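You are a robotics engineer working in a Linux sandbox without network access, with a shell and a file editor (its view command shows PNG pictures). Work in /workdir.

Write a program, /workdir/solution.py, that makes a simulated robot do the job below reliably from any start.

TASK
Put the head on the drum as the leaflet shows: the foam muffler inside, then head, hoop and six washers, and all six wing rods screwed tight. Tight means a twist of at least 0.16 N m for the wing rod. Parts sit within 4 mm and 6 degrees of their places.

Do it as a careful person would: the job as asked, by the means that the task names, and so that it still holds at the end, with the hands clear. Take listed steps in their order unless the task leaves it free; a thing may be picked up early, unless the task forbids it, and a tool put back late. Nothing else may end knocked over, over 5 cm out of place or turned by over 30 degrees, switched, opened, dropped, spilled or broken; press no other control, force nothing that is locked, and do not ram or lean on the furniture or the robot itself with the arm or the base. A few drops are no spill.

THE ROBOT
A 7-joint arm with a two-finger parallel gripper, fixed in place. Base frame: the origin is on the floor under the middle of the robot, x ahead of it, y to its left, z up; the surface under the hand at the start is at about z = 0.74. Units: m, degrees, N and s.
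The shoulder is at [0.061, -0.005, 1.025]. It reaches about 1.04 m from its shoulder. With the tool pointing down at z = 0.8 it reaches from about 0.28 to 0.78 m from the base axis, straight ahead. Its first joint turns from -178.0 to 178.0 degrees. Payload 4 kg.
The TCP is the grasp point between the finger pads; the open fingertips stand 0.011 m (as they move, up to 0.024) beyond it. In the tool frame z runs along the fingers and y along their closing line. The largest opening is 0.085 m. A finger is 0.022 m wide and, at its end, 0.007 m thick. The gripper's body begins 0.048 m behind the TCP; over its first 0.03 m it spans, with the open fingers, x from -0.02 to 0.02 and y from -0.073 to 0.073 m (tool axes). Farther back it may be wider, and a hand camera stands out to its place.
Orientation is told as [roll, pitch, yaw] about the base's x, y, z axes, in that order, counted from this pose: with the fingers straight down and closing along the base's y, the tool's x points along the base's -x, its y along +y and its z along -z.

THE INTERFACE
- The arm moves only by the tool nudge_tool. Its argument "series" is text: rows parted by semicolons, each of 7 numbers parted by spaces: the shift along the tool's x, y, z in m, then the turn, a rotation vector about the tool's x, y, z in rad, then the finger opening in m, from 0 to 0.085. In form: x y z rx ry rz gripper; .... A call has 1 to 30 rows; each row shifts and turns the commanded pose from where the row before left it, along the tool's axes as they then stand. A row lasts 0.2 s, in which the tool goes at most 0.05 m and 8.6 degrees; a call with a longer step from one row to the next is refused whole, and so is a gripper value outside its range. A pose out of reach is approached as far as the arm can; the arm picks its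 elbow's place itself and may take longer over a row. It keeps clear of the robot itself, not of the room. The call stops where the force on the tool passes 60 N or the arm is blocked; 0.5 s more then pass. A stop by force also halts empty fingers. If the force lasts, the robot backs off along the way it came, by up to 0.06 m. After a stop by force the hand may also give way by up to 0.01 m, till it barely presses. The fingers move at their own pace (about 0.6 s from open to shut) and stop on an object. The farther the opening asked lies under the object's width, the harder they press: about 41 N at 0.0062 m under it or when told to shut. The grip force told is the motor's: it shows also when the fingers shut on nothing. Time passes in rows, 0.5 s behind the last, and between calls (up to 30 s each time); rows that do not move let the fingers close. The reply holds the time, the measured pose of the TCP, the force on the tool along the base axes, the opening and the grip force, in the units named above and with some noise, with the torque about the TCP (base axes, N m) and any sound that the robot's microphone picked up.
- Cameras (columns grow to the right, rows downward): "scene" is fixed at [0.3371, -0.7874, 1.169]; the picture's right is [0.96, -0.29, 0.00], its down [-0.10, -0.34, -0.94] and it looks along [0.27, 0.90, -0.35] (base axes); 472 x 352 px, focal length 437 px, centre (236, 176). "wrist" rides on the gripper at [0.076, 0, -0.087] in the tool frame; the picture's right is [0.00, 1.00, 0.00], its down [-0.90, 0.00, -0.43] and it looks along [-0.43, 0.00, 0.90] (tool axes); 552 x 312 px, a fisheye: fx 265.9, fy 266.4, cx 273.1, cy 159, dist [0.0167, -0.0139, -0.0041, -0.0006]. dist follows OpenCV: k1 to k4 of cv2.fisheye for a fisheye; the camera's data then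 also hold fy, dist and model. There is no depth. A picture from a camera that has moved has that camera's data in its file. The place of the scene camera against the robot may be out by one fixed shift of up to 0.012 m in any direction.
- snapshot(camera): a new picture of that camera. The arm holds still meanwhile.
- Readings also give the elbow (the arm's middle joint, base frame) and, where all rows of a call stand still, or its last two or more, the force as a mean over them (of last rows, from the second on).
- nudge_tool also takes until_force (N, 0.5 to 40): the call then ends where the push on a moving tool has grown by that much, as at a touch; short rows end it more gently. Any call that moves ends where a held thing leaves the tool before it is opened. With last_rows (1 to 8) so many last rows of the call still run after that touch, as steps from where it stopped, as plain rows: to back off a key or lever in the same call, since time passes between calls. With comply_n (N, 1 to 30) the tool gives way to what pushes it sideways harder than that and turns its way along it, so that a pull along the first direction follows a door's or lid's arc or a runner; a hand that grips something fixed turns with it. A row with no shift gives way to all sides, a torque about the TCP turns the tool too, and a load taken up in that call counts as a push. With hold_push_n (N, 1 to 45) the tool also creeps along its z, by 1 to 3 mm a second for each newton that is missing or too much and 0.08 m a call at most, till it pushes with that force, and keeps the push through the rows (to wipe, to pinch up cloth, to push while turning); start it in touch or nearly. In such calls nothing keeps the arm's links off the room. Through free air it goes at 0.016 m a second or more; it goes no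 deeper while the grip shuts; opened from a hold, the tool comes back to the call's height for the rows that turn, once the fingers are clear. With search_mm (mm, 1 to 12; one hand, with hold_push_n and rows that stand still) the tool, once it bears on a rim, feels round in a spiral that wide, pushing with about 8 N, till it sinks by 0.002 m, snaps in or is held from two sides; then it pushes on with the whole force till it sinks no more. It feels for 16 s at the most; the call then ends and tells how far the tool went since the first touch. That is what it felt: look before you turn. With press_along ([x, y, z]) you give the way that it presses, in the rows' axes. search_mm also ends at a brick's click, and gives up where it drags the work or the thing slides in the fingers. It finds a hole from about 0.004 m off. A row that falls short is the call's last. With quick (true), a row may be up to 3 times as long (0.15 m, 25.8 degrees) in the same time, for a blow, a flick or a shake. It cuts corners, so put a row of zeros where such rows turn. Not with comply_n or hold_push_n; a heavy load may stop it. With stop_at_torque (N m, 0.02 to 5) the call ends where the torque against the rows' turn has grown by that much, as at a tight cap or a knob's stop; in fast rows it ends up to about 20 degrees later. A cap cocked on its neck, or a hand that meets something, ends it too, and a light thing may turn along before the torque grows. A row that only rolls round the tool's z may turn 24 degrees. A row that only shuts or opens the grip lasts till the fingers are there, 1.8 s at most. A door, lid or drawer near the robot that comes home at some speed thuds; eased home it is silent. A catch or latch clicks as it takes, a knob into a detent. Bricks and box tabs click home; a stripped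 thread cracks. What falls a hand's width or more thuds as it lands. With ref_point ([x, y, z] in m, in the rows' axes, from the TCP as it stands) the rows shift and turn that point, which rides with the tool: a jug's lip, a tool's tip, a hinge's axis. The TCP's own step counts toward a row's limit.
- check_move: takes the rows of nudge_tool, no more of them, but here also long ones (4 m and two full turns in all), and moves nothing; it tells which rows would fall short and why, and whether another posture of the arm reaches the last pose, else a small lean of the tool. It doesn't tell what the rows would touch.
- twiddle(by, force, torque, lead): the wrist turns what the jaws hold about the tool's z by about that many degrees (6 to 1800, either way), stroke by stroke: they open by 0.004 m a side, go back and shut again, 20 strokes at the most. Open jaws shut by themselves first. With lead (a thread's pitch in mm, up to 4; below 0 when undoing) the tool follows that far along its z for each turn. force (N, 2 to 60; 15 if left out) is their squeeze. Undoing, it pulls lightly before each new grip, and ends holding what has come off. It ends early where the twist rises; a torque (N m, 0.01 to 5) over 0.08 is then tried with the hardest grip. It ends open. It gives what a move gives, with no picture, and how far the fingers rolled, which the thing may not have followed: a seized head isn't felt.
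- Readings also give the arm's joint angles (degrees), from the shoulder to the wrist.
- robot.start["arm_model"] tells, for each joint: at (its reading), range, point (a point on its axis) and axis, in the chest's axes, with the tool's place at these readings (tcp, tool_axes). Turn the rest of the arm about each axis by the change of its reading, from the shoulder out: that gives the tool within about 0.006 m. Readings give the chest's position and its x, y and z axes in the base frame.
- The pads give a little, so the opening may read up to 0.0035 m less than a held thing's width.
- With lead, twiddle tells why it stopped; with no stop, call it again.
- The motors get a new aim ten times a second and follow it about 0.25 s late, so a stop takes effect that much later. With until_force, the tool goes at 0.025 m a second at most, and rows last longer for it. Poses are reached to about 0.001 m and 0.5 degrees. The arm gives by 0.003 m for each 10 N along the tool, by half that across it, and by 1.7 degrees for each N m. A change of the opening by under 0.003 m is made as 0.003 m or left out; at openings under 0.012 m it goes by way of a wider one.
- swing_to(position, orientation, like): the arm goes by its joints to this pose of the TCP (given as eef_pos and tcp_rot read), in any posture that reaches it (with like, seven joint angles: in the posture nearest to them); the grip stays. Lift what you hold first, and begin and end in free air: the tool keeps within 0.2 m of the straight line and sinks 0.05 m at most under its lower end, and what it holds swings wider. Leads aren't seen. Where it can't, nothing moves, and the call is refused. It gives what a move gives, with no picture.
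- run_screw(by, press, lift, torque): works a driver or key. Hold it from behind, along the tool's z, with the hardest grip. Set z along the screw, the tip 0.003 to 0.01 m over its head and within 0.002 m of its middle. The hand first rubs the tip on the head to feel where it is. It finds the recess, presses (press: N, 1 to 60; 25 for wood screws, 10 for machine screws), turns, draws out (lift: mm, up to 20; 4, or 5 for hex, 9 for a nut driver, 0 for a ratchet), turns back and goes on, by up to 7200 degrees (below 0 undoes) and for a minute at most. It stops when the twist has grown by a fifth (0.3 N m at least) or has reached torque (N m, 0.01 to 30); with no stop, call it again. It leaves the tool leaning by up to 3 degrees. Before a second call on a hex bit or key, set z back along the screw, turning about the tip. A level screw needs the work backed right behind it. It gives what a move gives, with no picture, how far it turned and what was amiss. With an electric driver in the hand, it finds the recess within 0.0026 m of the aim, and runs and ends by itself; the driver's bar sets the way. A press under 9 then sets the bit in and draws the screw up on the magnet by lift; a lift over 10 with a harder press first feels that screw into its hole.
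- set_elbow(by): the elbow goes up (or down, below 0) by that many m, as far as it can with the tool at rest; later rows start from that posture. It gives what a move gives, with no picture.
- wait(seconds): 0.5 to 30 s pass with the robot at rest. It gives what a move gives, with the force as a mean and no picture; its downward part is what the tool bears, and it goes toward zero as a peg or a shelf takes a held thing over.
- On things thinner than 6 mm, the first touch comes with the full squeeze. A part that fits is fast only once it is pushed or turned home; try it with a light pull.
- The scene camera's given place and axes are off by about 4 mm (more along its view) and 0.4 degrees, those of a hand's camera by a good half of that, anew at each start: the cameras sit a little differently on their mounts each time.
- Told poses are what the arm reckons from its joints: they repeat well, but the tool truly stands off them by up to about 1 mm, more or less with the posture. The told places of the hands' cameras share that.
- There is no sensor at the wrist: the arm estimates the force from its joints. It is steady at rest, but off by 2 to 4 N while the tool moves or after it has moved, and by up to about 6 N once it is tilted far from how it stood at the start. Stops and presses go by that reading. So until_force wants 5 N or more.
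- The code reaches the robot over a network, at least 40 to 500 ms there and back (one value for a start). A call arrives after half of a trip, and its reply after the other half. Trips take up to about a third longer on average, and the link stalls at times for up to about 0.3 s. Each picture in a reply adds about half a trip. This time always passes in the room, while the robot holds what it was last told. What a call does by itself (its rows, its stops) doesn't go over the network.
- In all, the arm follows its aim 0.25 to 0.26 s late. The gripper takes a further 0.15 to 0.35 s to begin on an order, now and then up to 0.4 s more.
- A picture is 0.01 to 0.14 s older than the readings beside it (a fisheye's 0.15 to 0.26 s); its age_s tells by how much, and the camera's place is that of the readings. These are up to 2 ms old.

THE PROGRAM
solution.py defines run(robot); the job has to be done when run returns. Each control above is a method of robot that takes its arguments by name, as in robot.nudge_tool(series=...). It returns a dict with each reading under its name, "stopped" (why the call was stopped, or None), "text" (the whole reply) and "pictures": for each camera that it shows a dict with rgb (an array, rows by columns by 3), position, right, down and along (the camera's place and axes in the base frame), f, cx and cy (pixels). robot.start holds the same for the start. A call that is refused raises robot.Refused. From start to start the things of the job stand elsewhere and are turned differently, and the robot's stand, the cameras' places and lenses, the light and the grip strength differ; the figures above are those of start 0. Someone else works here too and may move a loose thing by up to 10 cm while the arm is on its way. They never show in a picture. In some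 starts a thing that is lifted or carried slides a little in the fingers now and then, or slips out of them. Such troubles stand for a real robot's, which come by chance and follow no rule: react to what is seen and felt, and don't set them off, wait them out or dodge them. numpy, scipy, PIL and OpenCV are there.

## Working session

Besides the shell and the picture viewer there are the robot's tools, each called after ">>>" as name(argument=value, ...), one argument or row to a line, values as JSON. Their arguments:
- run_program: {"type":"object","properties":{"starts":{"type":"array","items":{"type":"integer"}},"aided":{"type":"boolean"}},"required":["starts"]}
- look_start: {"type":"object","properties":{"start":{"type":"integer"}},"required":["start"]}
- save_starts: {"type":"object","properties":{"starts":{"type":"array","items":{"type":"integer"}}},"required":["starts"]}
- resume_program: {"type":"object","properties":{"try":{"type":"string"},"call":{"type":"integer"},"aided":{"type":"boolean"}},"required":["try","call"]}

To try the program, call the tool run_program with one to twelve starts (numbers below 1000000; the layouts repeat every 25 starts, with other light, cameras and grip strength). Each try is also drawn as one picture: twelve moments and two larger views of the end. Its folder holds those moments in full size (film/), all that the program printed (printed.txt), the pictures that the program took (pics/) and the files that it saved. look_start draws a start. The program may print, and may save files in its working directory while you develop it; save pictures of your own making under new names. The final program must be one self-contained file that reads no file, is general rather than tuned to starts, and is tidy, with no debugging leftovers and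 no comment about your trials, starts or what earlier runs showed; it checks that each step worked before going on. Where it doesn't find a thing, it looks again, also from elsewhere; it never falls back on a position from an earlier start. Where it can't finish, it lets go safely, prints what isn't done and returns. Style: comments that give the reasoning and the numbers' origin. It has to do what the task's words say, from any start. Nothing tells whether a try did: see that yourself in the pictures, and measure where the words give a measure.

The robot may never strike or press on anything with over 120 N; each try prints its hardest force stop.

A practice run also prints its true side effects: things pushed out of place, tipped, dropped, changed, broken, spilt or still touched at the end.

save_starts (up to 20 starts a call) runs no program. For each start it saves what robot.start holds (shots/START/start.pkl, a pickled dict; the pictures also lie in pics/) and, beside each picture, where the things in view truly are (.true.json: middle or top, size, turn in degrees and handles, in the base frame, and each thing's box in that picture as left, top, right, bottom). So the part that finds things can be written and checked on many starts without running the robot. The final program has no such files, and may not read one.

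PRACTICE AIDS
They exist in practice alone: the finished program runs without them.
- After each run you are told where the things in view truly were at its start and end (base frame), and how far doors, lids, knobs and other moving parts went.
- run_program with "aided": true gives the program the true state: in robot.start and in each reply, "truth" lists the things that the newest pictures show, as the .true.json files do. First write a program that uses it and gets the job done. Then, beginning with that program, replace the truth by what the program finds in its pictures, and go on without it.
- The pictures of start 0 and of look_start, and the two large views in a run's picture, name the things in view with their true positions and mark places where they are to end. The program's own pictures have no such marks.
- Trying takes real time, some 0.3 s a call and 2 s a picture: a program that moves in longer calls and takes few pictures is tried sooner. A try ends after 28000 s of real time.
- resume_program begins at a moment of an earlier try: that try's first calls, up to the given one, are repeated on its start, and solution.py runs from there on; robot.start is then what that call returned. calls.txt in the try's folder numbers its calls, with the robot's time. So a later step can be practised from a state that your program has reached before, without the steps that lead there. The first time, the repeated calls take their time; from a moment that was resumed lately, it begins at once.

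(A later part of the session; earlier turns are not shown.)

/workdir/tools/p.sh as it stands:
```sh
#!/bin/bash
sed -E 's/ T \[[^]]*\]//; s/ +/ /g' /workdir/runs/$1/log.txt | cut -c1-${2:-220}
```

```bash
cd /workdir && tools/mk.sh k1 && cat src/b_solid.py src/d_view.py src/e_board.py
```

```text
# ---------------------------------------------------------------------------- solids

class Box:
    def __init__(self, centre, axes, half):
        self.centre, self.axes, self.half = np.array(centre), axes, np.array(half)
        self.reach = np.linalg.norm(half)

    def distance(self, points):
        d = np.abs((points - self.centre) @ self.axes) - self.half
        return np.linalg.norm(np.maximum(d, 0), axis=-1) + np.minimum(d.max(-1), 0)

    def entry(self, eye, rays):
        """How far along each ray from the eye the box begins; 9 where the ray misses it."""
        start, way = (eye - self.centre) @ self.axes, rays @ self.axes + 1e-12
        a, b = (-self.half - start) / way, (self.half - start) / way
        enter = np.minimum(a, b).max(-1)
        return np.where((enter < np.maximum(a, b).min(-1)) & (enter > 0), enter, 9.0)


class Cylinder:
    """From one end's middle to the other's; with a bore it is a tube."""

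    def __init__(self, a, b, radius, bore=None):
        self.centre, self.axis = (a + b) / 2, unit(b - a)
        self.half, self.radius, self.bore = np.linalg.norm(b - a) / 2, radius, bore
        self.reach = np.hypot(self.half, radius)

    def distance(self, points):
        v = points - self.centre
        h = v @ self.axis
        r = np.sqrt(np.maximum((v * v).sum(-1) - h * h, 0))
        across = r - self.radius if self.bore is None else np.maximum(r - self.radius, self.bore - r)
        along = np.abs(h) - self.half
        return np.hypot(np.maximum(across, 0), np.maximum(along, 0)) + np.minimum(np.maximum(across, along), 0)

    def entry(self, eye, rays):
        """How far along each ray from the eye the cylinder begins; 9 where the ray misses it."""
        axes = frame(self.axis, [0.6, 0.7, 0.1])
        start, way = (eye - self.centre) @ axes, rays @ axes + 1e-12
        flat = (way[..., :2] ** 2).sum(-1)
        nearest = -(way[..., :2] @ start[:2]) / flat
        chord = nearest ** 2 - (start[:2] @ start[:2] - self.radius ** 2) / flat
        a, b = (-self.half - start[2]) / way[..., 2], (self.half - start[2]) / way[..., 2]
        enter = np.maximum(nearest - np.sqrt(np.abs(chord)), np.minimum(a, b))
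        leave = np.minimum(nearest + np.sqrt(np.abs(chord)), np.maximum(a, b))
        return np.where((chord > 0) & (enter < leave) & (enter > 0), enter, 9.0)


class Heap:
    """A shapeless thing, as a cloud of balls."""

    def __init__(self, points, radius):
        self.tree, self.radius, self.centre = cKDTree(points), radius, points.mean(0)
        self.reach = np.linalg.norm(points - self.centre, axis=1).max() + radius

    def distance(self, points):
        return np.minimum(self.tree.query(points, distance_upper_bound=0.08)[0], 0.08) - self.radius


def post(p, low, high, radius, bore=None):
    return Cylinder(at(p, low), at(p, high), radius, bore)


@lru_cache(None)
def hand_shape(opening):
    """The hand as balls (x, y, z, radius) in the tool frame. The fingertips are bare points of
    their surface; the rest, measured off pictures of the hand, is a little too big."""
    tip, h = tip_reach(opening), opening / 2
    balls = []
    for back, thick in ((0, .007), (.004, .007), (.008, .007), (.013, .008), (.019, .009), (.026, .012),
                        (.0375, .020)):
        balls += [(x, side * y, tip - back, 0) for x in np.linspace(-.011, .011, 6)
                  for y in (h, h + thick) for side in (-1, 1)]
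    for back, wide in ((.047, .031), (.059, .041), (.072, .052), (.087, .063), (.104, .063)):
        outer = min(h + wide, .075)
        balls += [(x, y, tip - back, .009) for x in (-.012, .012)
                  for y in np.linspace(.009 - outer, outer - .009, 7) if back > .06 or abs(y) > h + .008]
    balls += [(0, 0, z, .05) for z in np.arange(-.115, -.33, -.03)]
    balls += [(.078, y, -.095, .022) for y in (-.008, .008)] + [(.055, 0, -.115, .022)]
    balls += [(.055, y, -.175, .032) for y in (-.02, .02)]
    return np.array(balls)


TIP_CORNERS = [0, 1, 2, 3, 20, 21, 22, 23]      # among the hand's balls


def gaps(points, radii, solids):
    """The least gap between a group of balls (the last axis but one) and the table or the solids."""
    gap = (points[..., 2] - radii).min(-1) - TABLE
    low, high = points.reshape(-1, 3).min(0), points.reshape(-1, 3).max(0)
    for solid in solids:
        if np.linalg.norm(solid.centre - np.clip(solid.centre, low, high)) < solid.reach + 0.08:
            gap = np.minimum(gap, (solid.distance(points) - radii).min(-1))
    return gap


def clearance(p, R, balls, solids):
    """The gap that balls riding with a tool at this pose, or at each of many poses, keep to the solids."""
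    return gaps(p[..., None, :] + balls[:, :3] @ np.swapaxes(R, -1, -2), balls[:, 3], solids)


# ---------------------------------------------------------------------------- pictures

class View:
    """A picture of the hand's fisheye camera. `mount` is what is known of the camera's seat error,
    a shift (m) and a turn (rad) in its own axes; `gain` takes out the colour cast; `hand` is the
    tool's pose and opening; `screens` are solids that hide what is behind them."""

    def __init__(self, picture, mount, gain, hand, screens=()):
        self.rgb = np.asarray(picture["rgb"], np.float32) * np.float32(gain)
        self.height, self.width = self.rgb.shape[:2]
        told = np.column_stack([picture["right"], picture["down"], picture["along"]])
        self.told_axes = Rotation.from_matrix(told).as_matrix()
        self.told_origin = np.array(picture["position"], float)
        self.focal = np.array([picture["f"], picture.get("fy", picture["f"])])
        self.centre = np.array([picture["cx"], picture["cy"]])
        self.k = np.array(picture["dist"], float)
        self.seat(mount)
        self.screens = screens
        self.free = self.clear_of_hand(*hand)
        self.smooth = cv2.GaussianBlur(self.rgb, (0, 0), 0.7)
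        # Logarithms make colours and contrasts the same in light and shade; the 8 tames the noise in the dark.
        self.log = np.log(self.smooth + 8)
        self.warm = self.log[..., 0] - self.log[..., 1]
        self.blue = self.log[..., 2] - self.log[..., 1]

    def clear_of_hand(self, p, R, opening):
        """The pixels that show neither the fingers nor the lens's black corners."""
        rows, columns = np.mgrid[:self.height, :self.width]
        off_axis = np.hypot(columns - self.centre[0], rows - self.centre[1]) / self.focal[0]
        free = (off_axis < 1.08).astype(np.uint8)
        balls = hand_shape(round(opening, 3))
        for side in (-1, 1):
            finger = balls[(side * balls[:, 1] > opening / 2 - 1e-3) & (balls[:, 2] > -0.06)]
            for part in (finger[finger[:, 3] == 0], finger[finger[:, 2] < tip_reach(opening) - 0.037]):
                outline = cv2.convexHull(self.project(p + part[:, :3] @ R.T).astype(np.int32))
                cv2.fillConvexPoly(free, outline, 0)
        return cv2.erode(free, np.ones((13, 13)), borderValue=0).astype(np.float32)

    def seat(self, mount):
        self.origin = self.told_origin + self.told_axes @ mount[:3]
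        self.axes = self.told_axes @ Rotation.from_rotvec(mount[3:6]).as_matrix()

    def bend(self, theta):
        t = theta * theta
        return theta * (1 + t * (self.k[0] + t * (self.k[1] + t * (self.k[2] + t * self.k[3]))))

    def project(self, points):
        c = (np.asarray(points) - self.origin) @ self.axes
        r = np.maximum(np.hypot(c[..., 0], c[..., 1]), 1e-9)
        theta = np.arctan2(r, c[..., 2])
        radius = self.bend(np.minimum(theta, 1.3)) + 5 * np.maximum(theta - 1.3, 0)
        return self.centre + self.focal * c[..., :2] * (radius / r)[..., None]

    def rays(self, pixels):
        m = (np.asarray(pixels, float) - self.centre) / self.focal
        radius = np.maximum(np.hypot(m[..., 0], m[..., 1]), 1e-9)
        theta = radius.copy()
        for _ in range(6):
            theta = np.minimum(theta + radius - self.bend(theta), 1.4)
        c = np.concatenate([m * (np.sin(theta) / radius)[..., None], np.cos(theta)[..., None]], -1)
        return c @ self.axes.T

    def on_level(self, pixels, z):
        d = self.rays(pixels)
        return self.origin + d * ((z - self.origin[2]) / np.minimum(d[..., 2], -1e-3))[..., None]

    def sample(self, image, pixels):
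        """The image's values at these pixels, interpolated; zero outside."""
        flat = np.asarray(pixels, np.float32).reshape(-1, 2)
        padded = np.zeros((len(flat) // 1000 + 1, 1000, 2), np.float32)     # OpenCV wants a picture's shape
        padded.reshape(-1, 2)[:len(flat)] = flat
        values = cv2.remap(np.asarray(image, np.float32), padded, None, cv2.INTER_LINEAR)
        return values.reshape(-1, *image.shape[2:])[:len(flat)].reshape(np.shape(pixels)[:-1] + image.shape[2:])

    @cached_property
    def depth(self):
        """How far off each pixel's sight line meets a screen, as far as 1 m; 0 where the hand is."""
        rows, columns = np.mgrid[:self.height:2, :self.width:2] + 0.5
        rays = self.rays(np.dstack([columns, rows]))
        depth = np.min([np.ones(rows.shape)] + [solid.entry(self.origin, rays) for solid in self.screens], 0)
        return np.float32(depth).repeat(2, 0).repeat(2, 1)[:self.height, :self.width] * self.free

    def shows(self, points, pixels):
        """Which of the points are in the picture, and hidden neither by the hand nor by a screen."""
        return np.linalg.norm(points - self.origin, axis=-1) < self.sample(self.depth, pixels) + 0.004

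    # Colour classes, as log(red / green) and log(blue / green) after the cast is taken out:
    # table -0.21, -0.24; wood 0.18, -0.35; foam 0.13, -0.65; washers 0.9, -0.2; shirt 0.6, -0.5.
    @cached_property
    def red(self):
        return np.minimum(self.warm + self.blue, 0.45) * (self.blue < 0.2)

    @cached_property
    def dark(self):
        return -self.log[..., 1]

    @cached_property
    def dusky(self):
        """High for black and for the grey sheen of a wing's top; low for white and for all colours."""
        value = self.smooth.max(2)
        neutral = np.maximum(np.minimum((self.greyness - 0.1) / 0.12, (0.4 - self.warm) / 0.15), (60 - value) / 20)
        return np.clip(neutral, 0, 1) * np.clip(1.1 - value / 230, 0, 1)

    @cached_property
    def greyness(self):
        """Zero for the table, for wood and for their blends; 0.3 for black, white and steel."""
        return self.blue + 0.316 + 0.244 * self.warm

    @cached_property
    def steel(self):
        return np.clip((self.greyness - 0.13) / 0.1, -1, 1)

    @cached_property
    def foam(self):
        yellow = np.minimum((-self.blue - 1.3 * self.warm - 0.25) / 0.15, (self.warm + 0.06) / 0.06)
        return np.clip(yellow, 0, 1)

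    @cached_property
    def cloth(self):
        return np.float32(self.warm > 0.42)

    @cached_property
    def rod(self):
        """How much each pixel looks like part of a wing rod (0 to 1): greyer than the ground about it, as
        black as only a wing is, or a thin warm streak, the steel shank, on the green table."""
        grey = self.greyness
        ground = np.float32((self.green() | self.wood()) & (self.free > 0) & (grey < 0.16))
        usual = cv2.GaussianBlur(grey * ground, (0, 0), 12) / (cv2.GaussianBlur(ground, (0, 0), 12) + 1e-4)
        value = self.smooth.max(2)
        light = np.median(value[ground > 0]) if ground.any() else 100
        dent = cv2.morphologyEx(self.log[..., 1], cv2.MORPH_BLACKHAT, np.ones((29, 29)))
        black = np.maximum(np.minimum((dent - 0.3) / 0.4, (0.45 - value / light) / 0.15),
                           np.minimum((dent - 0.85) / 0.25, (0.75 - value / light) / 0.15))
        behind = cv2.morphologyEx(self.warm, cv2.MORPH_OPEN, np.ones((13, 13)))
        streak = (self.warm - behind - 0.06) / 0.12 * (behind < -0.08)
        rod = np.maximum((grey - usual - 0.03) / 0.12, streak) * (self.warm < 0.45)     # no washer or cloth
        rod = np.clip(np.maximum(rod, black), 0, 1)
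        # Anything too wide for a wing is something else: the drum head, a cloth, the floor.
        wide = cv2.morphologyEx(cv2.blur(rod, (5, 5)), cv2.MORPH_OPEN, np.ones((45, 45)))
        return np.clip(rod - cv2.dilate(wide, np.ones((9, 9))), 0, 1) * (self.blue < 0.2)

    def green(self):
        return (self.warm < -0.08) & (self.blue < -0.08)

    def wood(self):
        return (self.warm > 0.05) & (self.warm < 0.36) & (self.blue < -0.18) & (self.blue > -0.52)


def colour_gain(rgb):
    """Channel gains that give the green table its usual colour."""
    pixels = cv2.blur(np.asarray(rgb, np.float32), (5, 5)).reshape(-1, 3)
    table = pixels[(pixels[:, 1] > 1.1 * pixels[:, [0, 2]].max(1)) & (pixels[:, 1] > 60)]
    if len(table) < 2000:
        return np.ones(3)
    return np.array([0.795, 1.0, 0.77]) / np.median(table / table[:, 1:2], axis=0)


# ---------------------------------------------------------------------------- the work board

class Board:
    """The work board and its fixtures. Its frame has a pointing away from the robot and b to the
    left; all sizes were measured off calibrated pictures."""
    TOP, HALF = 0.754, np.array([0.165, 0.435])
    RACK_TOP, STRIP_TOP, ROW = 0.792, 0.770, -0.142

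    def __init__(self, x, y, yaw):
        self.origin, self.yaw, self.axes = np.array([x, y, 0.0]), yaw, turn(UP, yaw)
        self.rack_holes = [self.place(self.ROW, 0.17 + 0.047 * k, self.RACK_TOP) for k in range(6)]
        self.washer_seats = [self.place(self.ROW, -0.18 - 0.045 * k, self.STRIP_TOP) for k in range(6)]
        self.rack = self.block(-0.157, -0.127, 0.15, 0.425, self.RACK_TOP)
        self.solids = [self.block(-0.165, 0.165, -0.435, 0.435, self.TOP), self.rack,
                       self.block(-0.157, -0.127, -0.42, -0.165, self.STRIP_TOP),
                       post(self.place(0.022, 0.295), TABLE, 0.798, 0.06)]      # the head's pedestal
        self.leaflet = self.block(0.19, 0.40, -0.21, 0.21, 1.0)

    def place(self, a, b, z=0.0):
        return self.origin + self.axes @ [a, b, z]

    def moved(self, dx, dy, degrees):
        return Board(self.origin[0] + dx, self.origin[1] + dy, self.yaw + degrees)

    def local(self, points):
        return (points - self.origin) @ self.axes

    def grid(self, corner, far_corner, step, heights):
        a, b, z = np.meshgrid(*[np.arange(low, high, step) for low, high in zip(corner, far_corner)], heights)
        return np.column_stack([a.ravel(), b.ravel(), z.ravel()]) @ self.axes.T + self.origin

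    def block(self, a0, a1, b0, b1, top):
        return Box(self.place((a0 + a1) / 2, (b0 + b1) / 2, (TABLE + top) / 2), self.axes,
                   [(a1 - a0) / 2, (b1 - b0) / 2, (top - TABLE) / 2])


def find_board(views):
    """Lays the board's outline over a bird's-eye map of wood against table. Gives the best board and
    the share of its outline that the pictures bear out."""
    cell = 0.006
    x, y = np.meshgrid(np.arange(-0.5, 1.4, cell), np.arange(-1.3, 1.3, cell), indexing="ij")
    votes = np.zeros(x.shape, np.float32)
    for view in views:
        pixels = view.project(np.stack([x, y, np.full(x.shape, Board.TOP)], -1))
        votes += view.sample((1.0 * view.wood() - view.green()) * view.free, pixels)
    votes = np.clip(votes, -1, 1)
    u, v = np.meshgrid(*[np.arange(-85, 86) * cell] * 2, indexing="ij")
    best = (-np.inf, None)
    for yaw in np.arange(-90, 90, 2.0):
        c, s = heading(yaw)[:2]
        outside = np.maximum(np.abs(c * u + s * v) - Board.HALF[0], np.abs(c * v - s * u) - Board.HALF[1])
        stencil = np.float32(-np.clip(outside / cell, -1, 1) * (np.abs(outside) < 0.035))
        score = cv2.filter2D(votes, -1, stencil, borderType=cv2.BORDER_CONSTANT) / np.abs(stencil).sum()
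        i = np.unravel_index(np.argmax(score), score.shape)
        if score[i] > best[0]:
            best = (score[i], (x[i], y[i], yaw))
    share, (x, y, yaw) = best
    return Board(x, y, yaw if heading(yaw)[:2] @ [x, y] > 0 else wrap(yaw + 180)), share
```

>>> run_program(
  starts=[126,127,137,140],
  aided=true,
)

```text
start 126: the program ran to its end; ended at 280 s after 195 calls; force stops 0; side effects: none; picture: runs/026_start126/film.png
truly, at the start (base frame, m): drum head middle [0.68, 0.31, 0.794], turned -90.0 degrees; foam muffler middle [0.457, -0.088, 0.77], turned 141.0 degrees; sleeve washer middle [0.516, -0.165, 0.773], turned -90.0 degrees; drum hoop middle [0.683, -0.28, 0.769], turned -90.0 degrees; sleeve washer middle [0.516, -0.21, 0.773], turned -90.0 degrees; sleeve washer middle [0.516, -0.3, 0.773], turned -90.0 degrees; sleeve washer middle [0.516, -0.255, 0.773], turned -90.0 degrees; sleeve washer middle [0.516, -0.345, 0.773], turned -90.0 degrees; sleeve washer middle [0.516, -0.39, 0.773], turned -90.0 degrees; wing rod middle [0.455, 0.215, 0.747], turned -97.0 degrees; wing rod middle [0.478, 0.351, 0.748], turned -152.0 degrees; wing rod middle [0.556, 0.491, 0.747], turned -57.0 degrees; wing rod middle [0.541, 0.171, 0.761], turned 158.0 degrees; wing rod middle [0.449, 0.316, 0.747], turned -130.0 degrees; wing rod middle [0.537, 0.222, 0.789], turned -25.0 degrees; purple towel middle [0.486, 0.573, 0.761], its own corners [[0.473, 0.488, 0.744], [0.41, 0.558, 0.745], [0.387, 0.708, 0.719], [0.662, 0.63, 0.748]], 35% lying open
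truly, at the end (base frame, m): drum head middle [0.625, 0.015, 0.824], turned -105.0 degrees; foam muffler middle [0.457, -0.088, 0.77], turned 141.0 degrees; sleeve washer middle [0.516, -0.165, 0.773], turned -90.0 degrees; drum hoop middle [0.625, 0.015, 0.829], turned -30.0 degrees; sleeve washer middle [0.516, -0.21, 0.773], turned -90.0 degrees; sleeve washer middle [0.516, -0.3, 0.773], turned -90.0 degrees; sleeve washer middle [0.516, -0.255, 0.773], turned -90.0 degrees; sleeve washer middle [0.516, -0.345, 0.773], turned -90.0 degrees; sleeve washer middle [0.516, -0.39, 0.773], turned -90.0 degrees; wing rod middle [0.455, 0.215, 0.747], turned -97.0 degrees; wing rod middle [0.478, 0.351, 0.748], turned -153.0 degrees; wing rod middle [0.556, 0.491, 0.747], turned -57.0 degrees; wing rod middle [0.541, 0.171, 0.761], turned 158.0 degrees; wing rod middle [0.449, 0.316, 0.747], turned -130.0 degrees; wing rod middle [0.565, 0.238, 0.761], turned -88.0 degrees; drum shell middle [0.625, 0.014, 0.791], turned -90.0 degrees

start 127: the program ran to its end; ended at 287 s after 194 calls; force stops 0; side effects: none; picture: runs/026_start127/film.png
truly, at the start (base frame, m): drum head middle [0.68, 0.36, 0.794], turned -90.0 degrees; foam muffler middle [0.503, -0.045, 0.784], turned -100.0 degrees; sleeve washer middle [0.516, -0.115, 0.773], turned -90.0 degrees; drum hoop middle [0.683, -0.23, 0.769], turned -90.0 degrees; sleeve washer middle [0.516, -0.16, 0.773], turned -90.0 degrees; sleeve washer middle [0.516, -0.25, 0.773], turned -90.0 degrees; sleeve washer middle [0.516, -0.205, 0.773], turned -90.0 degrees; sleeve washer middle [0.516, -0.295, 0.773], turned -90.0 degrees; sleeve washer middle [0.516, -0.34, 0.773], turned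 -90.0 degrees; wing rod middle [0.453, 0.299, 0.747], turned -34.0 degrees; wing rod middle [0.457, 0.411, 0.747], turned -77.0 degrees; wing rod middle [0.482, 0.448, 0.758], turned -90.0 degrees; wing rod middle [0.495, 0.218, 0.761], turned 5.0 degrees; wing rod middle [0.442, 0.501, 0.747], turned -59.0 degrees; purple towel middle [0.486, 0.623, 0.761], its own corners [[0.473, 0.538, 0.744], [0.41, 0.608, 0.745], [0.387, 0.758, 0.719], [0.662, 0.68, 0.748]], 35% lying open
truly, at the end (base frame, m): drum head middle [0.623, 0.06, 0.824], turned -107.0 degrees; foam muffler middle [0.503, -0.045, 0.784], turned -100.0 degrees; sleeve washer middle [0.516, -0.115, 0.773], turned -90.0 degrees; drum hoop middle [0.623, 0.06, 0.829], turned -88.0 degrees; sleeve washer middle [0.516, -0.16, 0.773], turned -90.0 degrees; sleeve washer middle [0.516, -0.25, 0.773], turned -90.0 degrees; sleeve washer middle [0.516, -0.205, 0.773], turned -90.0 degrees; sleeve washer middle [0.516, -0.295, 0.773], turned -90.0 degrees; sleeve washer middle [0.516, -0.34, 0.773], turned -90.0 degrees; wing rod middle [0.453, 0.299, 0.747], turned -34.0 degrees; wing rod middle [0.457, 0.411, 0.747], turned -77.0 degrees; wing rod middle [0.482, 0.449, 0.758], turned -91.0 degrees; wing rod middle [0.495, 0.218, 0.761], turned 5.0 degrees; wing rod middle [0.442, 0.501, 0.747], turned -59.0 degrees; wing rod middle [0.54, 0.311, 0.764], turned -84.0 degrees; drum shell middle [0.624, 0.061, 0.791], turned -88.0 degrees

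start 137: the program ran to its end; ended at 460 s after 245 calls; force stops 0; side effects: none; picture: runs/026_start137/film.png
truly, at the start (base frame, m): drum head middle [0.68, 0.16, 0.794], turned -90.0 degrees; foam muffler middle [0.432, -0.23, 0.77], turned -162.0 degrees; sleeve washer middle [0.516, -0.315, 0.773], turned -90.0 degrees; drum hoop middle [0.683, -0.43, 0.769], turned -90.0 degrees; sleeve washer middle [0.516, -0.36, 0.773], turned -90.0 degrees; sleeve washer middle [0.516, -0.45, 0.773], turned -90.0 degrees; sleeve washer middle [0.516, -0.405, 0.773], turned -90.0 degrees; sleeve washer middle [0.516, -0.495, 0.773], turned -90.0 degrees; sleeve washer middle [0.516, -0.54, 0.773], turned -90.0 degrees; wing rod middle [0.399, 0.254, 0.747], turned 82.0 degrees; wing rod middle [0.405, 0.136, 0.747], turned 61.0 degrees; wing rod middle [0.472, 0.28, 0.747], turned -173.0 degrees; wing rod middle [0.567, 0.013, 0.761], turned -27.0 degrees; wing rod middle [0.458, 0.148, 0.747], turned -29.0 degrees; wing rod middle [0.516, 0.082, 0.79], turned 0.0 degrees; drum work board middle [0.658, -0.135, 0.769], turned -90.0 degrees
truly, at the end (base frame, m): drum head middle [0.615, -0.127, 0.824], turned -113.0 degrees; foam muffler middle [0.432, -0.23, 0.77], turned -162.0 degrees; sleeve washer middle [0.516, -0.315, 0.773], turned -90.0 degrees; drum hoop middle [0.615, -0.134, 0.834], turned -39.0 degrees; sleeve washer middle [0.516, -0.36, 0.773], turned -90.0 degrees; sleeve washer middle [0.516, -0.45, 0.773], turned -90.0 degrees; sleeve washer middle [0.516, -0.405, 0.773], turned -90.0 degrees; sleeve washer middle [0.516, -0.495, 0.773], turned -90.0 degrees; sleeve washer middle [0.516, -0.54, 0.773], turned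 -90.0 degrees; wing rod middle [0.399, 0.254, 0.747], turned 82.0 degrees; wing rod middle [0.405, 0.136, 0.747], turned 61.0 degrees; wing rod middle [0.472, 0.28, 0.747], turned -173.0 degrees; wing rod middle [0.567, 0.013, 0.761], turned -27.0 degrees; wing rod middle [0.458, 0.148, 0.747], turned -29.0 degrees; wing rod middle [0.516, 0.082, 0.79], turned 0.0 degrees; drum shell middle [0.615, -0.128, 0.791], turned -95.0 degrees

start 140: the program ran to its end; ended at 425 s after 271 calls; force stops 0; side effects: none; picture: runs/026_start140/film.png
truly, at the start (base frame, m): drum head middle [0.68, 0.46, 0.794], turned -90.0 degrees; foam muffler middle [0.526, 0.065, 0.784], turned -90.0 degrees; sleeve washer middle [0.516, -0.015, 0.773], turned -90.0 degrees; drum hoop middle [0.683, -0.13, 0.769], turned -90.0 degrees; sleeve washer middle [0.516, -0.06, 0.773], turned -90.0 degrees; sleeve washer middle [0.516, -0.15, 0.773], turned -90.0 degrees; sleeve washer middle [0.516, -0.105, 0.773], turned -90.0 degrees; sleeve washer middle [0.516, -0.195, 0.773], turned -90.0 degrees; sleeve washer middle [0.516, -0.24, 0.773], turned -90.0 degrees; wing rod middle [0.429, 0.509, 0.746], turned -177.0 degrees; wing rod middle [0.497, 0.532, 0.789], turned 83.0 degrees; wing rod middle [0.469, 0.565, 0.748], turned -139.0 degrees; wing rod middle [0.597, 0.323, 0.761], turned -108.0 degrees; wing rod middle [0.449, 0.501, 0.747], turned 6.0 degrees; wing rod middle [0.469, 0.417, 0.747], turned 6.0 degrees
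truly, at the end (base frame, m): drum head middle [0.604, 0.153, 0.824], turned -99.0 degrees; foam muffler middle [0.519, 0.061, 0.784], turned -86.0 degrees; sleeve washer middle [0.516, -0.015, 0.773], turned -90.0 degrees; drum hoop middle [0.604, 0.155, 0.829], turned -86.0 degrees; sleeve washer middle [0.516, -0.06, 0.773], turned -90.0 degrees; sleeve washer middle [0.516, -0.15, 0.773], turned -90.0 degrees; sleeve washer middle [0.516, -0.105, 0.773], turned -90.0 degrees; sleeve washer middle [0.516, -0.195, 0.773], turned -90.0 degrees; sleeve washer middle [0.516, -0.24, 0.773], turned -90.0 degrees; wing rod middle [0.429, 0.509, 0.746], turned -177.0 degrees; wing rod middle [0.496, 0.532, 0.789], turned 83.0 degrees; wing rod middle [0.469, 0.565, 0.748], turned -140.0 degrees; wing rod middle [0.598, 0.323, 0.761], turned -109.0 degrees; wing rod middle [0.449, 0.501, 0.747], turned 6.0 degrees; wing rod middle [0.469, 0.417, 0.747], turned 6.0 degrees; drum shell middle [0.606, 0.153, 0.791], turned -84.0 degrees
```

```bash
cd /workdir && cat src/m_parts.py && for s in 137; do tools/p.sh runs/026_start$s 200; done
```

```text
# ---------------------------------------------------------------------------- muffler, head and hoop

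class BigParts:
    """Each step looks at its part, ends if that is in place, and else moves it and looks again."""

    def __init__(self, hand, racking):
        self.hand, self.racking, self.bench, self.arm = hand, racking, hand.bench, hand.arm

    def off_centre(self, p):
        return at(p - self.bench.shell[0], 0)

    def muffler_in(self, guess):
        bench = self.bench
        for _ in range(10):
            with self.hand.mending():
                bench.locate_shell()
                bench.locate_muffler(guess)
                p, R = bench.muffler
                # The ring leaves it 2.5 mm all round; standing on the ring, it would lean by 6 degrees.
                if np.linalg.norm(self.off_centre(p)) < 0.0035 and angle(R[:, 2], UP) < 4 \
                        and p[2] < SHELL_FLOOR + 0.034:
                    return
                guess = p
                guess = self.move_muffler(p, R)
            guess = self.hand.whereabouts(guess)
        raise Failed("the muffler is not in its ring")

    def move_muffler(self, p, R):
        """Stands the muffler in its ring or, if no hold allows that, puts it on the table; tells where."""
        bench, arm = self.bench, self.arm
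        bench.muffler = None
        solids = bench.solids()
        if angle(R[:, 2], UP) < 5:
            R = np.eye(3)
        holds = ranked(muffler_holds(p, R), solids, arm, 0.002)
        # Each place is 2 or 3 mm too low, so that the muffler surely touches.
        upright = [frame(end * UP, heading(yaw)) for end in (1, -1) for yaw in range(0, 360, 15)]
        level = turn_onto(R[:, 2], at(R[:, 2], 0) + 1e-6) @ R
        places = bench.free_places(0.07)
        in_ring = [(0, at(bench.shell[0], SHELL_FLOOR + 0.0275), axes) for axes in upright]
        standing = [(cost, at(place, TABLE + 0.028), axes) for cost, place in places for axes in upright[::2]]
        lying = [(cost, at(place, TABLE + 0.026), turn(UP, bearing(place) + yaw - bearing(level[:, 2])) @ level)
                 for cost, place in places for yaw in (60, 120, 240, 300)]
        for poses in (in_ring, standing, lying):
            for hold in holds[:48]:
                k = best_placing(hold, poses, solids, arm, 0.004)
                if k is not None:
                    LOG('PLAN muffler', 'ring' if poses is in_ring else 'stand' if poses is standing else 'lay', 'lean %.0f' % angle(hold.R[:, 2], -UP), hold.width)
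                    self.hand.take(hold)
                    self.hand.lay_down(poses[k][1:])
                    return poses[k][1]
        raise Failed("the muffler can't be got at")

    def head_on(self):
        bench, guess = self.bench, self.bench.head[0]
        for _ in range(8):
            with self.hand.mending():
                p, R = bench.head = bench.locate(HEAD, guess)
                guess = p
                if np.linalg.norm(self.off_centre(p)) < 0.15:
                    bench.locate_shell()
                off = np.linalg.norm(self.off_centre(p))
                if off < 0.003 and p[2] < FILM_TOP + 0.003 and angle(R[:, 2], UP) < 2:
                    return
                if off < 0.05:
                    self.shove_head(p)
                elif self.move_head(p, R):
                    guess = at(bench.shell[0], FILM_TOP)
                else:
                    self.racking.run(force=True)      # rods may lie where the hand has to go
            guess = self.hand.whereabouts(guess)
        raise Failed("the head is not on the shell")

    def move_head(self, p, R):
        """Hooks the far side of the head's ring over the shell's rim, with the finger under its near side
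        between two lugs, and draws that finger out. False if the head can't be got at."""
        bench, arm, hand = self.bench, self.arm, self.hand
        head, bench.head = bench.head, None
        solids = bench.solids()
        for hold in ranked(head_holds(p, R), solids, arm, -0.001)[:10]:
            poses = []
            for gap, aside in product(range(30, 360, 60), (-13, 0, 13)):
                ahead = bench.shell[1] @ heading(gap + aside)
                swing = angle(ahead, at(hold.R[:, 2], 0))       # a wide one would make the wrist turn the head over
                if swing < 50:
                    poses.append((0.3 * swing + 0.5 * abs(aside), at(bench.shell[0], FILM_TOP + 0.013) + 0.003 * ahead,
                                  turn(np.cross(UP, ahead), 7) @ frame(UP, np.cross(UP, ahead))))
            k = best_placing(hold, poses, solids, arm, -0.006)
            if k is not None:
                break
        else:
            bench.head = head
            return False
        LOG('PLAN head az %.0f dip %.0f to %.0f' % (bearing(hold.R[:, 2]) - bench.board.yaw, 90 - angle(hold.R[:, 2], -UP), bearing(poses[k][2][:, 0]) - bench.board.yaw))
        hand.take(hold, lift=0.13)
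        p, R = hold.tool_pose(*poses[k][1:])
        arm.move(arm.aim_p, turn_onto(hold.R[:, 2], at(hold.R[:, 2], 0)) @ hold.R, twist=4)
        bench.go(p + UP * 0.03, R)
        hand.check()
        back = -unit(at(R[:, 2], 0))
        arm.follow([(p, R), (p + 0.003 * back, R)], step=0.004)
        ST(arm, 'head down')
        arm.set_grip(0.026)
        arm.shift(-R[:, 2] * 0.03, step=0.004)
        hand.let_go(0.026, unit(UP + 0.4 * back))
        return True

    def shove_head(self, p):
        """Pushes a head that lies on the rim toward the middle, with both fingertips, till it drops on."""
        bench, arm = self.bench, self.arm
        inward = -unit(self.off_centre(p))
        arm.grip = 0.04
        for lean in (0, 15, 30):
            for side in (0, 180):
                R = turn(np.cross(p, UP), lean) @ tool(bearing(inward) + side)
                tip = at(bench.shell[0], 0.8215 + 0.011 * np.sin(np.radians(lean))) - 0.115 * inward
                end = tip - R[:, 2] * tip_reach(arm.grip)
                start = end - inward * (np.linalg.norm(self.off_centre(p)) + 0.012)
                if arm.reaches(start + UP * 0.04, R):
                    bench.go(start + UP * 0.04, R)
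                    arm.move(start, step=0.005, until_force=6)
                    arm.move(end, step=0.002, until_force=5)
                    ST(arm, 'shoved')
                    arm.follow([(arm.aim_p - 0.004 * inward, R), (arm.aim_p - 0.004 * inward + UP * 0.05, R)], step=0.01)
                    return
        raise Failed("the head's edge is out of reach")

    def hoop_on(self):
        bench, guess = self.bench, self.bench.hoop[0]
        for _ in range(8):
            with self.hand.mending():
                p, R = bench.hoop = bench.locate(HOOP, guess)
                guess = p
                miss = np.linalg.norm((bench.ears() - bench.lugs())[:, :2], axis=1).max()
                LOG('hoop miss %.1f' % (miss * 1000))
                # The first two rods will draw its ears the last few millimetres over the lugs.
                if miss < 0.007 and abs(p[2] - EAR_TOP) < 0.003 and angle(R[:, 2], UP) < 1.2:
                    return
                self.move_hoop(p, R)
                guess = at(bench.shell[0], EAR_TOP)
            guess = self.hand.whereabouts(guess)
        raise Failed("the hoop is not on the head")

    def move_hoop(self, p, R):
        """Hooks the hoop's far side over the head's ring, draws it back and lowers the near side. A hoop that
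        is on the head too far for a deep grip is not lifted, but slid round and pressed down."""
        bench, arm, hand = self.bench, self.arm, self.hand
        bench.hoop = None
        solids, (centre, axes) = bench.solids(), bench.shell
        on_head = np.linalg.norm(self.off_centre(p)) < 0.1
        for hold in ranked(hoop_holds(p, R, FILM_TOP if on_head else TABLE), solids, arm, -0.001):
            lifted, poses = hold.width > 0.005, []
            for k in range(1 if on_head else 6):
                level = axes @ turn(UP, 60 * k)
                ahead = unit(at(centre - hold.tool_pose(centre, level)[0], 0))
                # With its droop of a degree, the near side's skirt is just over the ring, the far side's 8 mm down it.
                poses.append((0, at(centre, EAR_TOP + 0.01), turn(np.cross(UP, ahead), 1.3) @ level) if lifted else
                             (0, at(centre, EAR_TOP + 0.002), level))
            k = best_placing(hold, poses, solids, arm, -0.001)
            if k is not None:
                break
        else:
            raise Failed("the hoop can't be got at")
        p, R = hold.tool_pose(*poses[k][1:])
        ahead = unit(at(centre - p, 0))
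        LOG('PLAN hoop', hold.width, on_head)
        if lifted:
            hand.take(hold, lift=0.05 if on_head else 0.12)
            bench.go(p + 0.003 * ahead + UP * 0.04, R)
            hand.check()
            TRUE_HELD(bench, hold, 'hoop')
            arm.move(p + 0.003 * ahead + UP * 0.02, step=0.012)
            arm.refine()
            arm.follow([(p + 0.003 * ahead, R), (p - 0.0025 * ahead, R)], step=0.003)
        else:
            hand.grip(hold)
            arm.move(p, R, step=0.002, twist=1.5)
        arm.shift(-UP * 0.018, step=0.002, until_force=5)
        ST(arm, 'hoop down')
        arm.move(at(p, arm.p[2] + 0.0005), step=0.002)
        hand.let_go(0.02)

    def draw_drum(self):
        """Draws the drum toward the shoulder by a lug, till the tool can stand upright over every lug."""
        bench, arm = self.bench, self.arm
        for _ in range(6):
            with self.hand.mending():
                bench.locate_shell()
                centre = bench.shell[0]
                bench.head = at(centre, FILM_TOP), np.eye(3)
                inward = unit(at(arm.kin.points[1] - centre, 0))
                far = max(bench.lugs(), key=lambda lug: -lug @ inward)
                need = next(d for d in np.arange(0, 0.3, 0.005)
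                            if arm.reaches(at(far + d * inward, 0.925), tool(bearing(far) + 180)))
                LOG('draw need', need)
                if need == 0:
                    return
                outward = unit(max(bench.lugs(), key=lambda lug: lug @ inward) - centre)
                R = tool(bearing(-outward), 10, 180)
                p = at(centre + 0.123 * outward, 0.792) - R[:, 2] * tip_reach(0.016)
                self.hand.grip(Hold(p, R, 0.016, 0.036, -R[:, 2], p, R, np.zeros((0, 4))))
                self.hand.hold = None       # it is not to be lifted, whatever happens
                # The drum takes about 8 N to slide, lags 4 mm behind the tool, and turns a little.
                arm.shift(inward * (need + 0.015), step=0.01)
                ST(arm, 'drawn')
                arm.shift(-inward * 0.003)
                self.hand.let_go(0.03, -R[:, 2])
                bench.shell = centre + inward * need, bench.shell[1]
                bench.head = at(bench.shell[0], FILM_TOP), np.eye(3)
        raise Failed("the far lugs are out of reach")

    def push_drum_to(self, home):
        """Pushes the drum from inside the hoop's far wall, so that it trails straight behind the fingers."""
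        bench, arm = self.bench, self.arm
        centre = bench.shell[0]
        if np.linalg.norm(home - centre) < 0.01:
            return
        ahead = unit(at(home - centre, 0))
        arm.set_grip(0)
        for lean in (10, 15, 20, 25, 30):
            for side in (90, -90):
                R = tool(bearing(ahead), lean, side)
                # The shut fingertips are 14 mm thick, and go 3 mm over the film.
                tip = UP * (FILM_TOP + 0.003 + 0.007 * np.sin(np.radians(lean))) - R[:, 2] * tip_reach(0)
                start, end = at(centre, 0) + 0.085 * ahead + tip, at(home, 0) + 0.099 * ahead + tip
                if arm.reaches(end + UP * 0.05, R) and arm.reaches(end, R):
                    bench.go(start + UP * 0.04, R)
                    arm.move(start, step=0.005, until_force=6)
                    arm.move(end, step=0.008)
                    ST(arm, 'pushed')
                    arm.follow([(end - 0.012 * ahead, R), (end - 0.012 * ahead + UP * 0.07, R)], step=0.012)
                    returnsed: can't read /workdir/runs/runs/026_start137/log.txt: No such file or directory
```

```bash
cd /workdir && cat tools/p.sh; tools/p.sh 026_start137 180
```

```text
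#!/bin/bash
sed -E 's/ T \[[^]]*\]//; s/ +/ /g' /workdir/runs/$1/log.txt | cut -c1-${2:-220}
layout 12
 rows 25 False gave [-71. 57. -43. 62. 24. 72. 82.] plan [-71. 57. -43. 62. 25. 72. 82.] elbow [-57. 51. -9. 63. -5. 69. 100.] plan [-62. 52. -19. 62. 3. 69. 95.] 1.9s
cal 12 0.10243419800772517 [-0.0001 0.0009 -0.0003 0.0018 0.0015 -0.0035 0.0058 0.0071 0.0921]
===== head t 27.1 cpu 2
 round 0.91 0.91 [0.681 0.1602 0.7995] tilt 0.6
 located head shot 5 [0.0236 0.2953 0.8 ] true-model [-0.9 -0.4 0.5] tilt 0/0.0 yaw 0.0 | free 0.91 [ 0.1 -0.2 -0.5] tilt 0.6
PLAN head az -60 dip 23 to -77
 down floor 0.0245 off [0. 0.0004 0.0004] | p [0.6226 0.2619 0.8013] err [0. 0.4 0.4] F [-1.4 1.4 -1.3] op 0.036 0.2 q [ 58 79 22 50 40 83 -35] t 48.8 
 shut | p [0.6226 0.2619 0.8015] err [0. 0.4 0.6] F [-1.5 1.5 -0.4] op 0.0176 20.8 q [ 58 79 22 50 40 83 -35] t 50.0 
 lifted | p [0.6223 0.2624 0.9313] err [-0.3 0.9 0.4] F [ 0. -1. -2.7] op 0.0136 20.4 q [ 59 66 24 53 42 87 -27] t 53.1 
 rows 25 False gave [ 44. 70. 34. 70. 49. 76. -37.] plan [ 44. 70. 34. 70. 50. 76. -37.] elbow [ 35. 67. 15. 70. 64. 86. -44.] plan [ 35. 67. 16. 70. 63. 86. -44.] 1.5s
 head down | p [ 0.666 -0.0183 0.8524] err [ 0.2 0.5 -0.7] F [-0.9 -2. -0.9] op 0.0136 20.8 q [ 34 75 14 66 64 86 -49] t 62.4 
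 round 0.89 0.89 [ 0.6935 -0.1347 0.8298] tilt 0.3
 located head shot 7 [0.0357 0.0003 0.83 ] true-model [-0.4 -0.4 0.5] tilt 0/0.0 yaw -17.1 | free 0.89 [ 0.1 -0.1 -0.2] tilt 0.3
 round 0.74 0.74 [ 0.6937 -0.1348 0.8121] tilt 0.4
 located shell shot 9 [0.0359 0.0002 0.812 ] true-model [-0.6 -0.3 0. ] tilt 0/0.0 yaw -0.0 | free 0.74 [ 0.1 -0.1 0.1] tilt 0.4
===== draw t 83.1 cpu 7
 round 0.74 0.75 [ 0.6936 -0.1349 0.812 ] tilt 0.4
 located shell shot 11 [0.0358 0.0001 0.812 ] true-model [-0.5 -0.3 0. ] tilt 0/0.0 yaw -0.0 | free 0.74 [ 0.1 -0.1 0. ] tilt 0.4
draw need 0.07
 down floor 0.0361 off [-0.0002 -0.0005 0.0003] | p [ 0.5661 -0.1353 0.8164] err [-0.2 -0.5 0.3] F [-2.9 1.9 0.1] op 0.0364 0.0 q [-26 40 -13 99 11 33 7] t 97.4 
 shut | p [ 0.5665 -0.1352 0.8163] err [ 0.2 -0.4 0.2] F [-2.1 1. 0.8] op 0.016 21.2 q [-25 40 -13 99 11 33 7] t 98.6 
 drawn | p [ 0.4875 -0.117 0.8165] err [4.5 0.8 0.4] F [5.8 1.7 1. ] op 0.016 21.1 q [-27 32 -13 116 11 23 7] t 100.9 
 round 0.78 0.79 [ 0.6158 -0.1276 0.8119] tilt 0.3
 located shell shot 13 [-0.0421 0.0074 0.812 ] true-model [-0.7 -0.4 0. ] tilt 0/0.0 yaw 0.2 | free 0.78 [ 0.1 -0.1 -0.1] tilt 0.3
draw need 0.0
 lugs shot 15 1.00 0.87 near [-0.3 -0.3 0. ] far [-0.2 -0.8 0. ] dist 242.2 ('true-model', array([-0.5, 0.1]), 0.3)
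===== hoop t 119.0 cpu 8
 round 0.84 0.87 [ 0.6836 -0.43 0.7696] tilt 0.4
 located hoop shot 17 [ 0.0252 -0.295 0.768 ] true-model [-0.5 -0.1 0. ] tilt 0/0.0 yaw -0.1 | free 0.86 [ 0.2 -0. 1.6] tilt 0.4
hoop miss 320.4
PLAN hoop 0.007 False
 down floor 0.0080 off [ 0.0012 -0. 0.0151] | p [ 0.5924 -0.3768 0.8016] err [0. 0. 0.] F [-1.6 1.2 1.3] op 0.026 0.0 q [-31 60 12 55 -12 66 -78] t 137.3 STOP stopped in row 4: the
MISHAP the fingers missed a thing t 139.6
 round 0.20 0.35 [ 0.688 -0.4272 0.7675] tilt 10.8
 round 0.82 0.64 [ 0.6923 -0.4584 0.7691] tilt 6.3
 round 0.79 0.86 [ 0.6922 -0.4592 0.7692] tilt 0.4
 located hoop shot 21 [ 0.0338 -0.3242 0.768 ] true-model [-0.1 0.1 0. ] tilt 0/0.0 yaw -0.1 | free 0.86 [ 0.1 -0.1 1.3] tilt 0.4
hoop miss 350.9
PLAN hoop 0.007 False
 down floor 0.0080 off [ 0.0002 0.0006 -0.0005] | p [ 0.5999 -0.4055 0.786 ] err [ 0.2 0.6 -0.5] F [0.6 1.6 1.1] op 0.026 0.1 q [-32 65 17 46 -16 71 -76] t 169.7 
 shut | p [ 0.6 -0.4063 0.7871] err [ 0.3 -0.2 0.6] F [-3.8 0.5 0.1] op 0.0072 20.7 q [-32 65 17 45 -16 71 -76] t 170.9 
 lifted | p [ 0.5995 -0.4061 0.9064] err [-0.2 -0. -0.1] F [-0.1 1.3 -3.2] op 0.0072 20.9 q [-32 60 18 35 -15 87 -78] t 173.8 
 in hand shot 22 hoop true-model [ 0.1 0.7 -3.7] tilt 3/1.5 yaw 0.3
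 hoop down | p [ 0.5178 -0.1732 0.8549] err [0. 0. 0.] F [-0.5 -1. -0.7] op 0.0072 20.9 q [-17 36 5 93 -3 52 -42] t 183.7 STOP stopped in row 5: the force on the tool changed by as
 round 0.71 0.78 [ 0.6158 -0.1274 0.8293] tilt 0.2
 located hoop shot 24 [-0.0421 0.0077 0.828 ] true-model [-0.6 -0.7 0. ] tilt 0/0.0 yaw -0.2 | free 0.78 [ 0.2 -0.1 1.3] tilt 0.2
hoop miss 1.9
===== spoil t 195.2 cpu 12
 down floor 0.0780 off [ 0.0002 0.0003 -0.0003] | p [ 0.6246 -0.0229 0.8561] err [ 0.2 0.3 -0.3] F [ 1.3 1.6 -0.3] op 0.0264 0.1 q [-7 45 -8 76 7 60 -7] t 201.9 
 shut | p [ 0.6246 -0.0229 0.8563] err [ 0.2 0.3 -0.1] F [ 1. 0.9 -0.3] op 0.0028 17.2 q [-7 45 -8 76 6 60 -7] t 203.1 
spoilt by [-0.001 -0.0115 -0. ] -4.48515975404797
===== hoop again t 209.7 cpu 13
 round 0.27 0.48 [ 0.6146 -0.1309 0.8268] tilt 3.7
 round 0.27 0.48 [ 0.6146 -0.1309 0.8268] tilt 3.7
 round 0.27 0.47 [ 0.6146 -0.1309 0.8267] tilt 3.7
 round 0.15 0.20 [ 0.6798 -0.1162 0.8304] tilt 2.0
 round 0.32 0.45 [ 0.6142 -0.1305 0.8274] tilt 4.5
 round 0.26 0.77 [ 0.6162 -0.1332 0.8342] tilt 7.8
 round 0.43 0.45 [ 0.6148 -0.131 0.8283] tilt 4.1
 round 0.43 0.45 [ 0.6148 -0.131 0.8283] tilt 4.1
 round 0.18 0.46 [ 0.6147 -0.131 0.828 ] tilt 4.2
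 round 0.14 0.23 [ 0.4801 -0.1244 0.8137] tilt 3.3
 round 0.27 0.46 [ 0.6098 -0.1273 0.8233] tilt 3.7
 round 0.06 0.18 [ 0.5673 -0.1083 0.8118] tilt 15.5
 round 0.08 0.10 [0.6732 0.0188 0.8255] tilt 4.0
 round 0.18 0.26 [ 0.6013 -0.1109 0.8219] tilt 2.0
 round 0.15 0.18 [0.6431 0.0678 0.8513] tilt 10.7
 round 0.13 0.13 [ 0.6655 -0.299 0.827 ] tilt 1.7
 round 0.17 0.24 [ 0.6194 -0.1838 0.8238] tilt 12.2
 round 0.22 0.24 [ 0.6518 -0.2364 0.8288] tilt 0.5
 round 0.13 0.13 [0.4871 0.0069 0.8249] tilt 4.4
 round 0.19 0.26 [ 0.5629 -0.0158 0.8301] tilt 1.0
 round 0.19 0.31 [ 0.5647 -0.0181 0.8162] tilt 10.0
 round 0.09 0.15 [ 0.4885 -0.2859 0.8231] tilt 5.7
 round 0.07 0.13 [ 0.4351 -0.1621 0.8421] tilt 12.1
 round 0.19 0.24 [ 0.5606 -0.2196 0.8362] tilt 2.1
 round 0.05 0.12 [0.6727 0.1735 0.8355] tilt 11.0
 round 0.16 0.21 [0.593 0.0682 0.8209] tilt 7.6
 round 0.15 0.26 [0.6482 0.0742 0.848 ] tilt 1.3
 round 0.06 0.11 [ 0.6608 -0.4252 0.8178] tilt 7.8
 round 0.09 0.12 [ 0.5617 -0.316 0.8299] tilt 3.3
 round 0.04 0.20 [ 0.5884 -0.4274 0.7934] tilt 1.9
 round 0.10 0.13 [0.49 0.1655 0.8237] tilt 5.3
 round 0.14 0.18 [0.4974 0.0627 0.8285] tilt 7.0
 round 0.11 0.18 [0.5671 0.1042 0.7513] tilt 0.9
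 round 0.04 0.07 [ 0.4896 -0.4483 0.823 ] tilt 7.0
 round 0.21 0.26 [ 0.5776 -0.3396 0.8286] tilt 7.9
 round 0.02 0.04 [ 0.4613 -0.4534 0.7522] tilt 0.4
Traceback (most recent call last):
 File "solution.py", line 2523, in run
 step('hoop again'); big.hoop_on()
 ~~~~~~~~~~~^^
 File "solution.py", line 2048, in hoop_on
 p, R = bench.hoop = bench.locate(HOOP, guess)
 ~~~~~~~~~~~~^^^^^^^^^^^^^
 File "solution.py", line 1633, in locate
 raise Failed("a part of the drum is not in sight")
<run_path>.Failed: a part of the drum is not in sight

===== FAILED t 459.7 cpu 183
```

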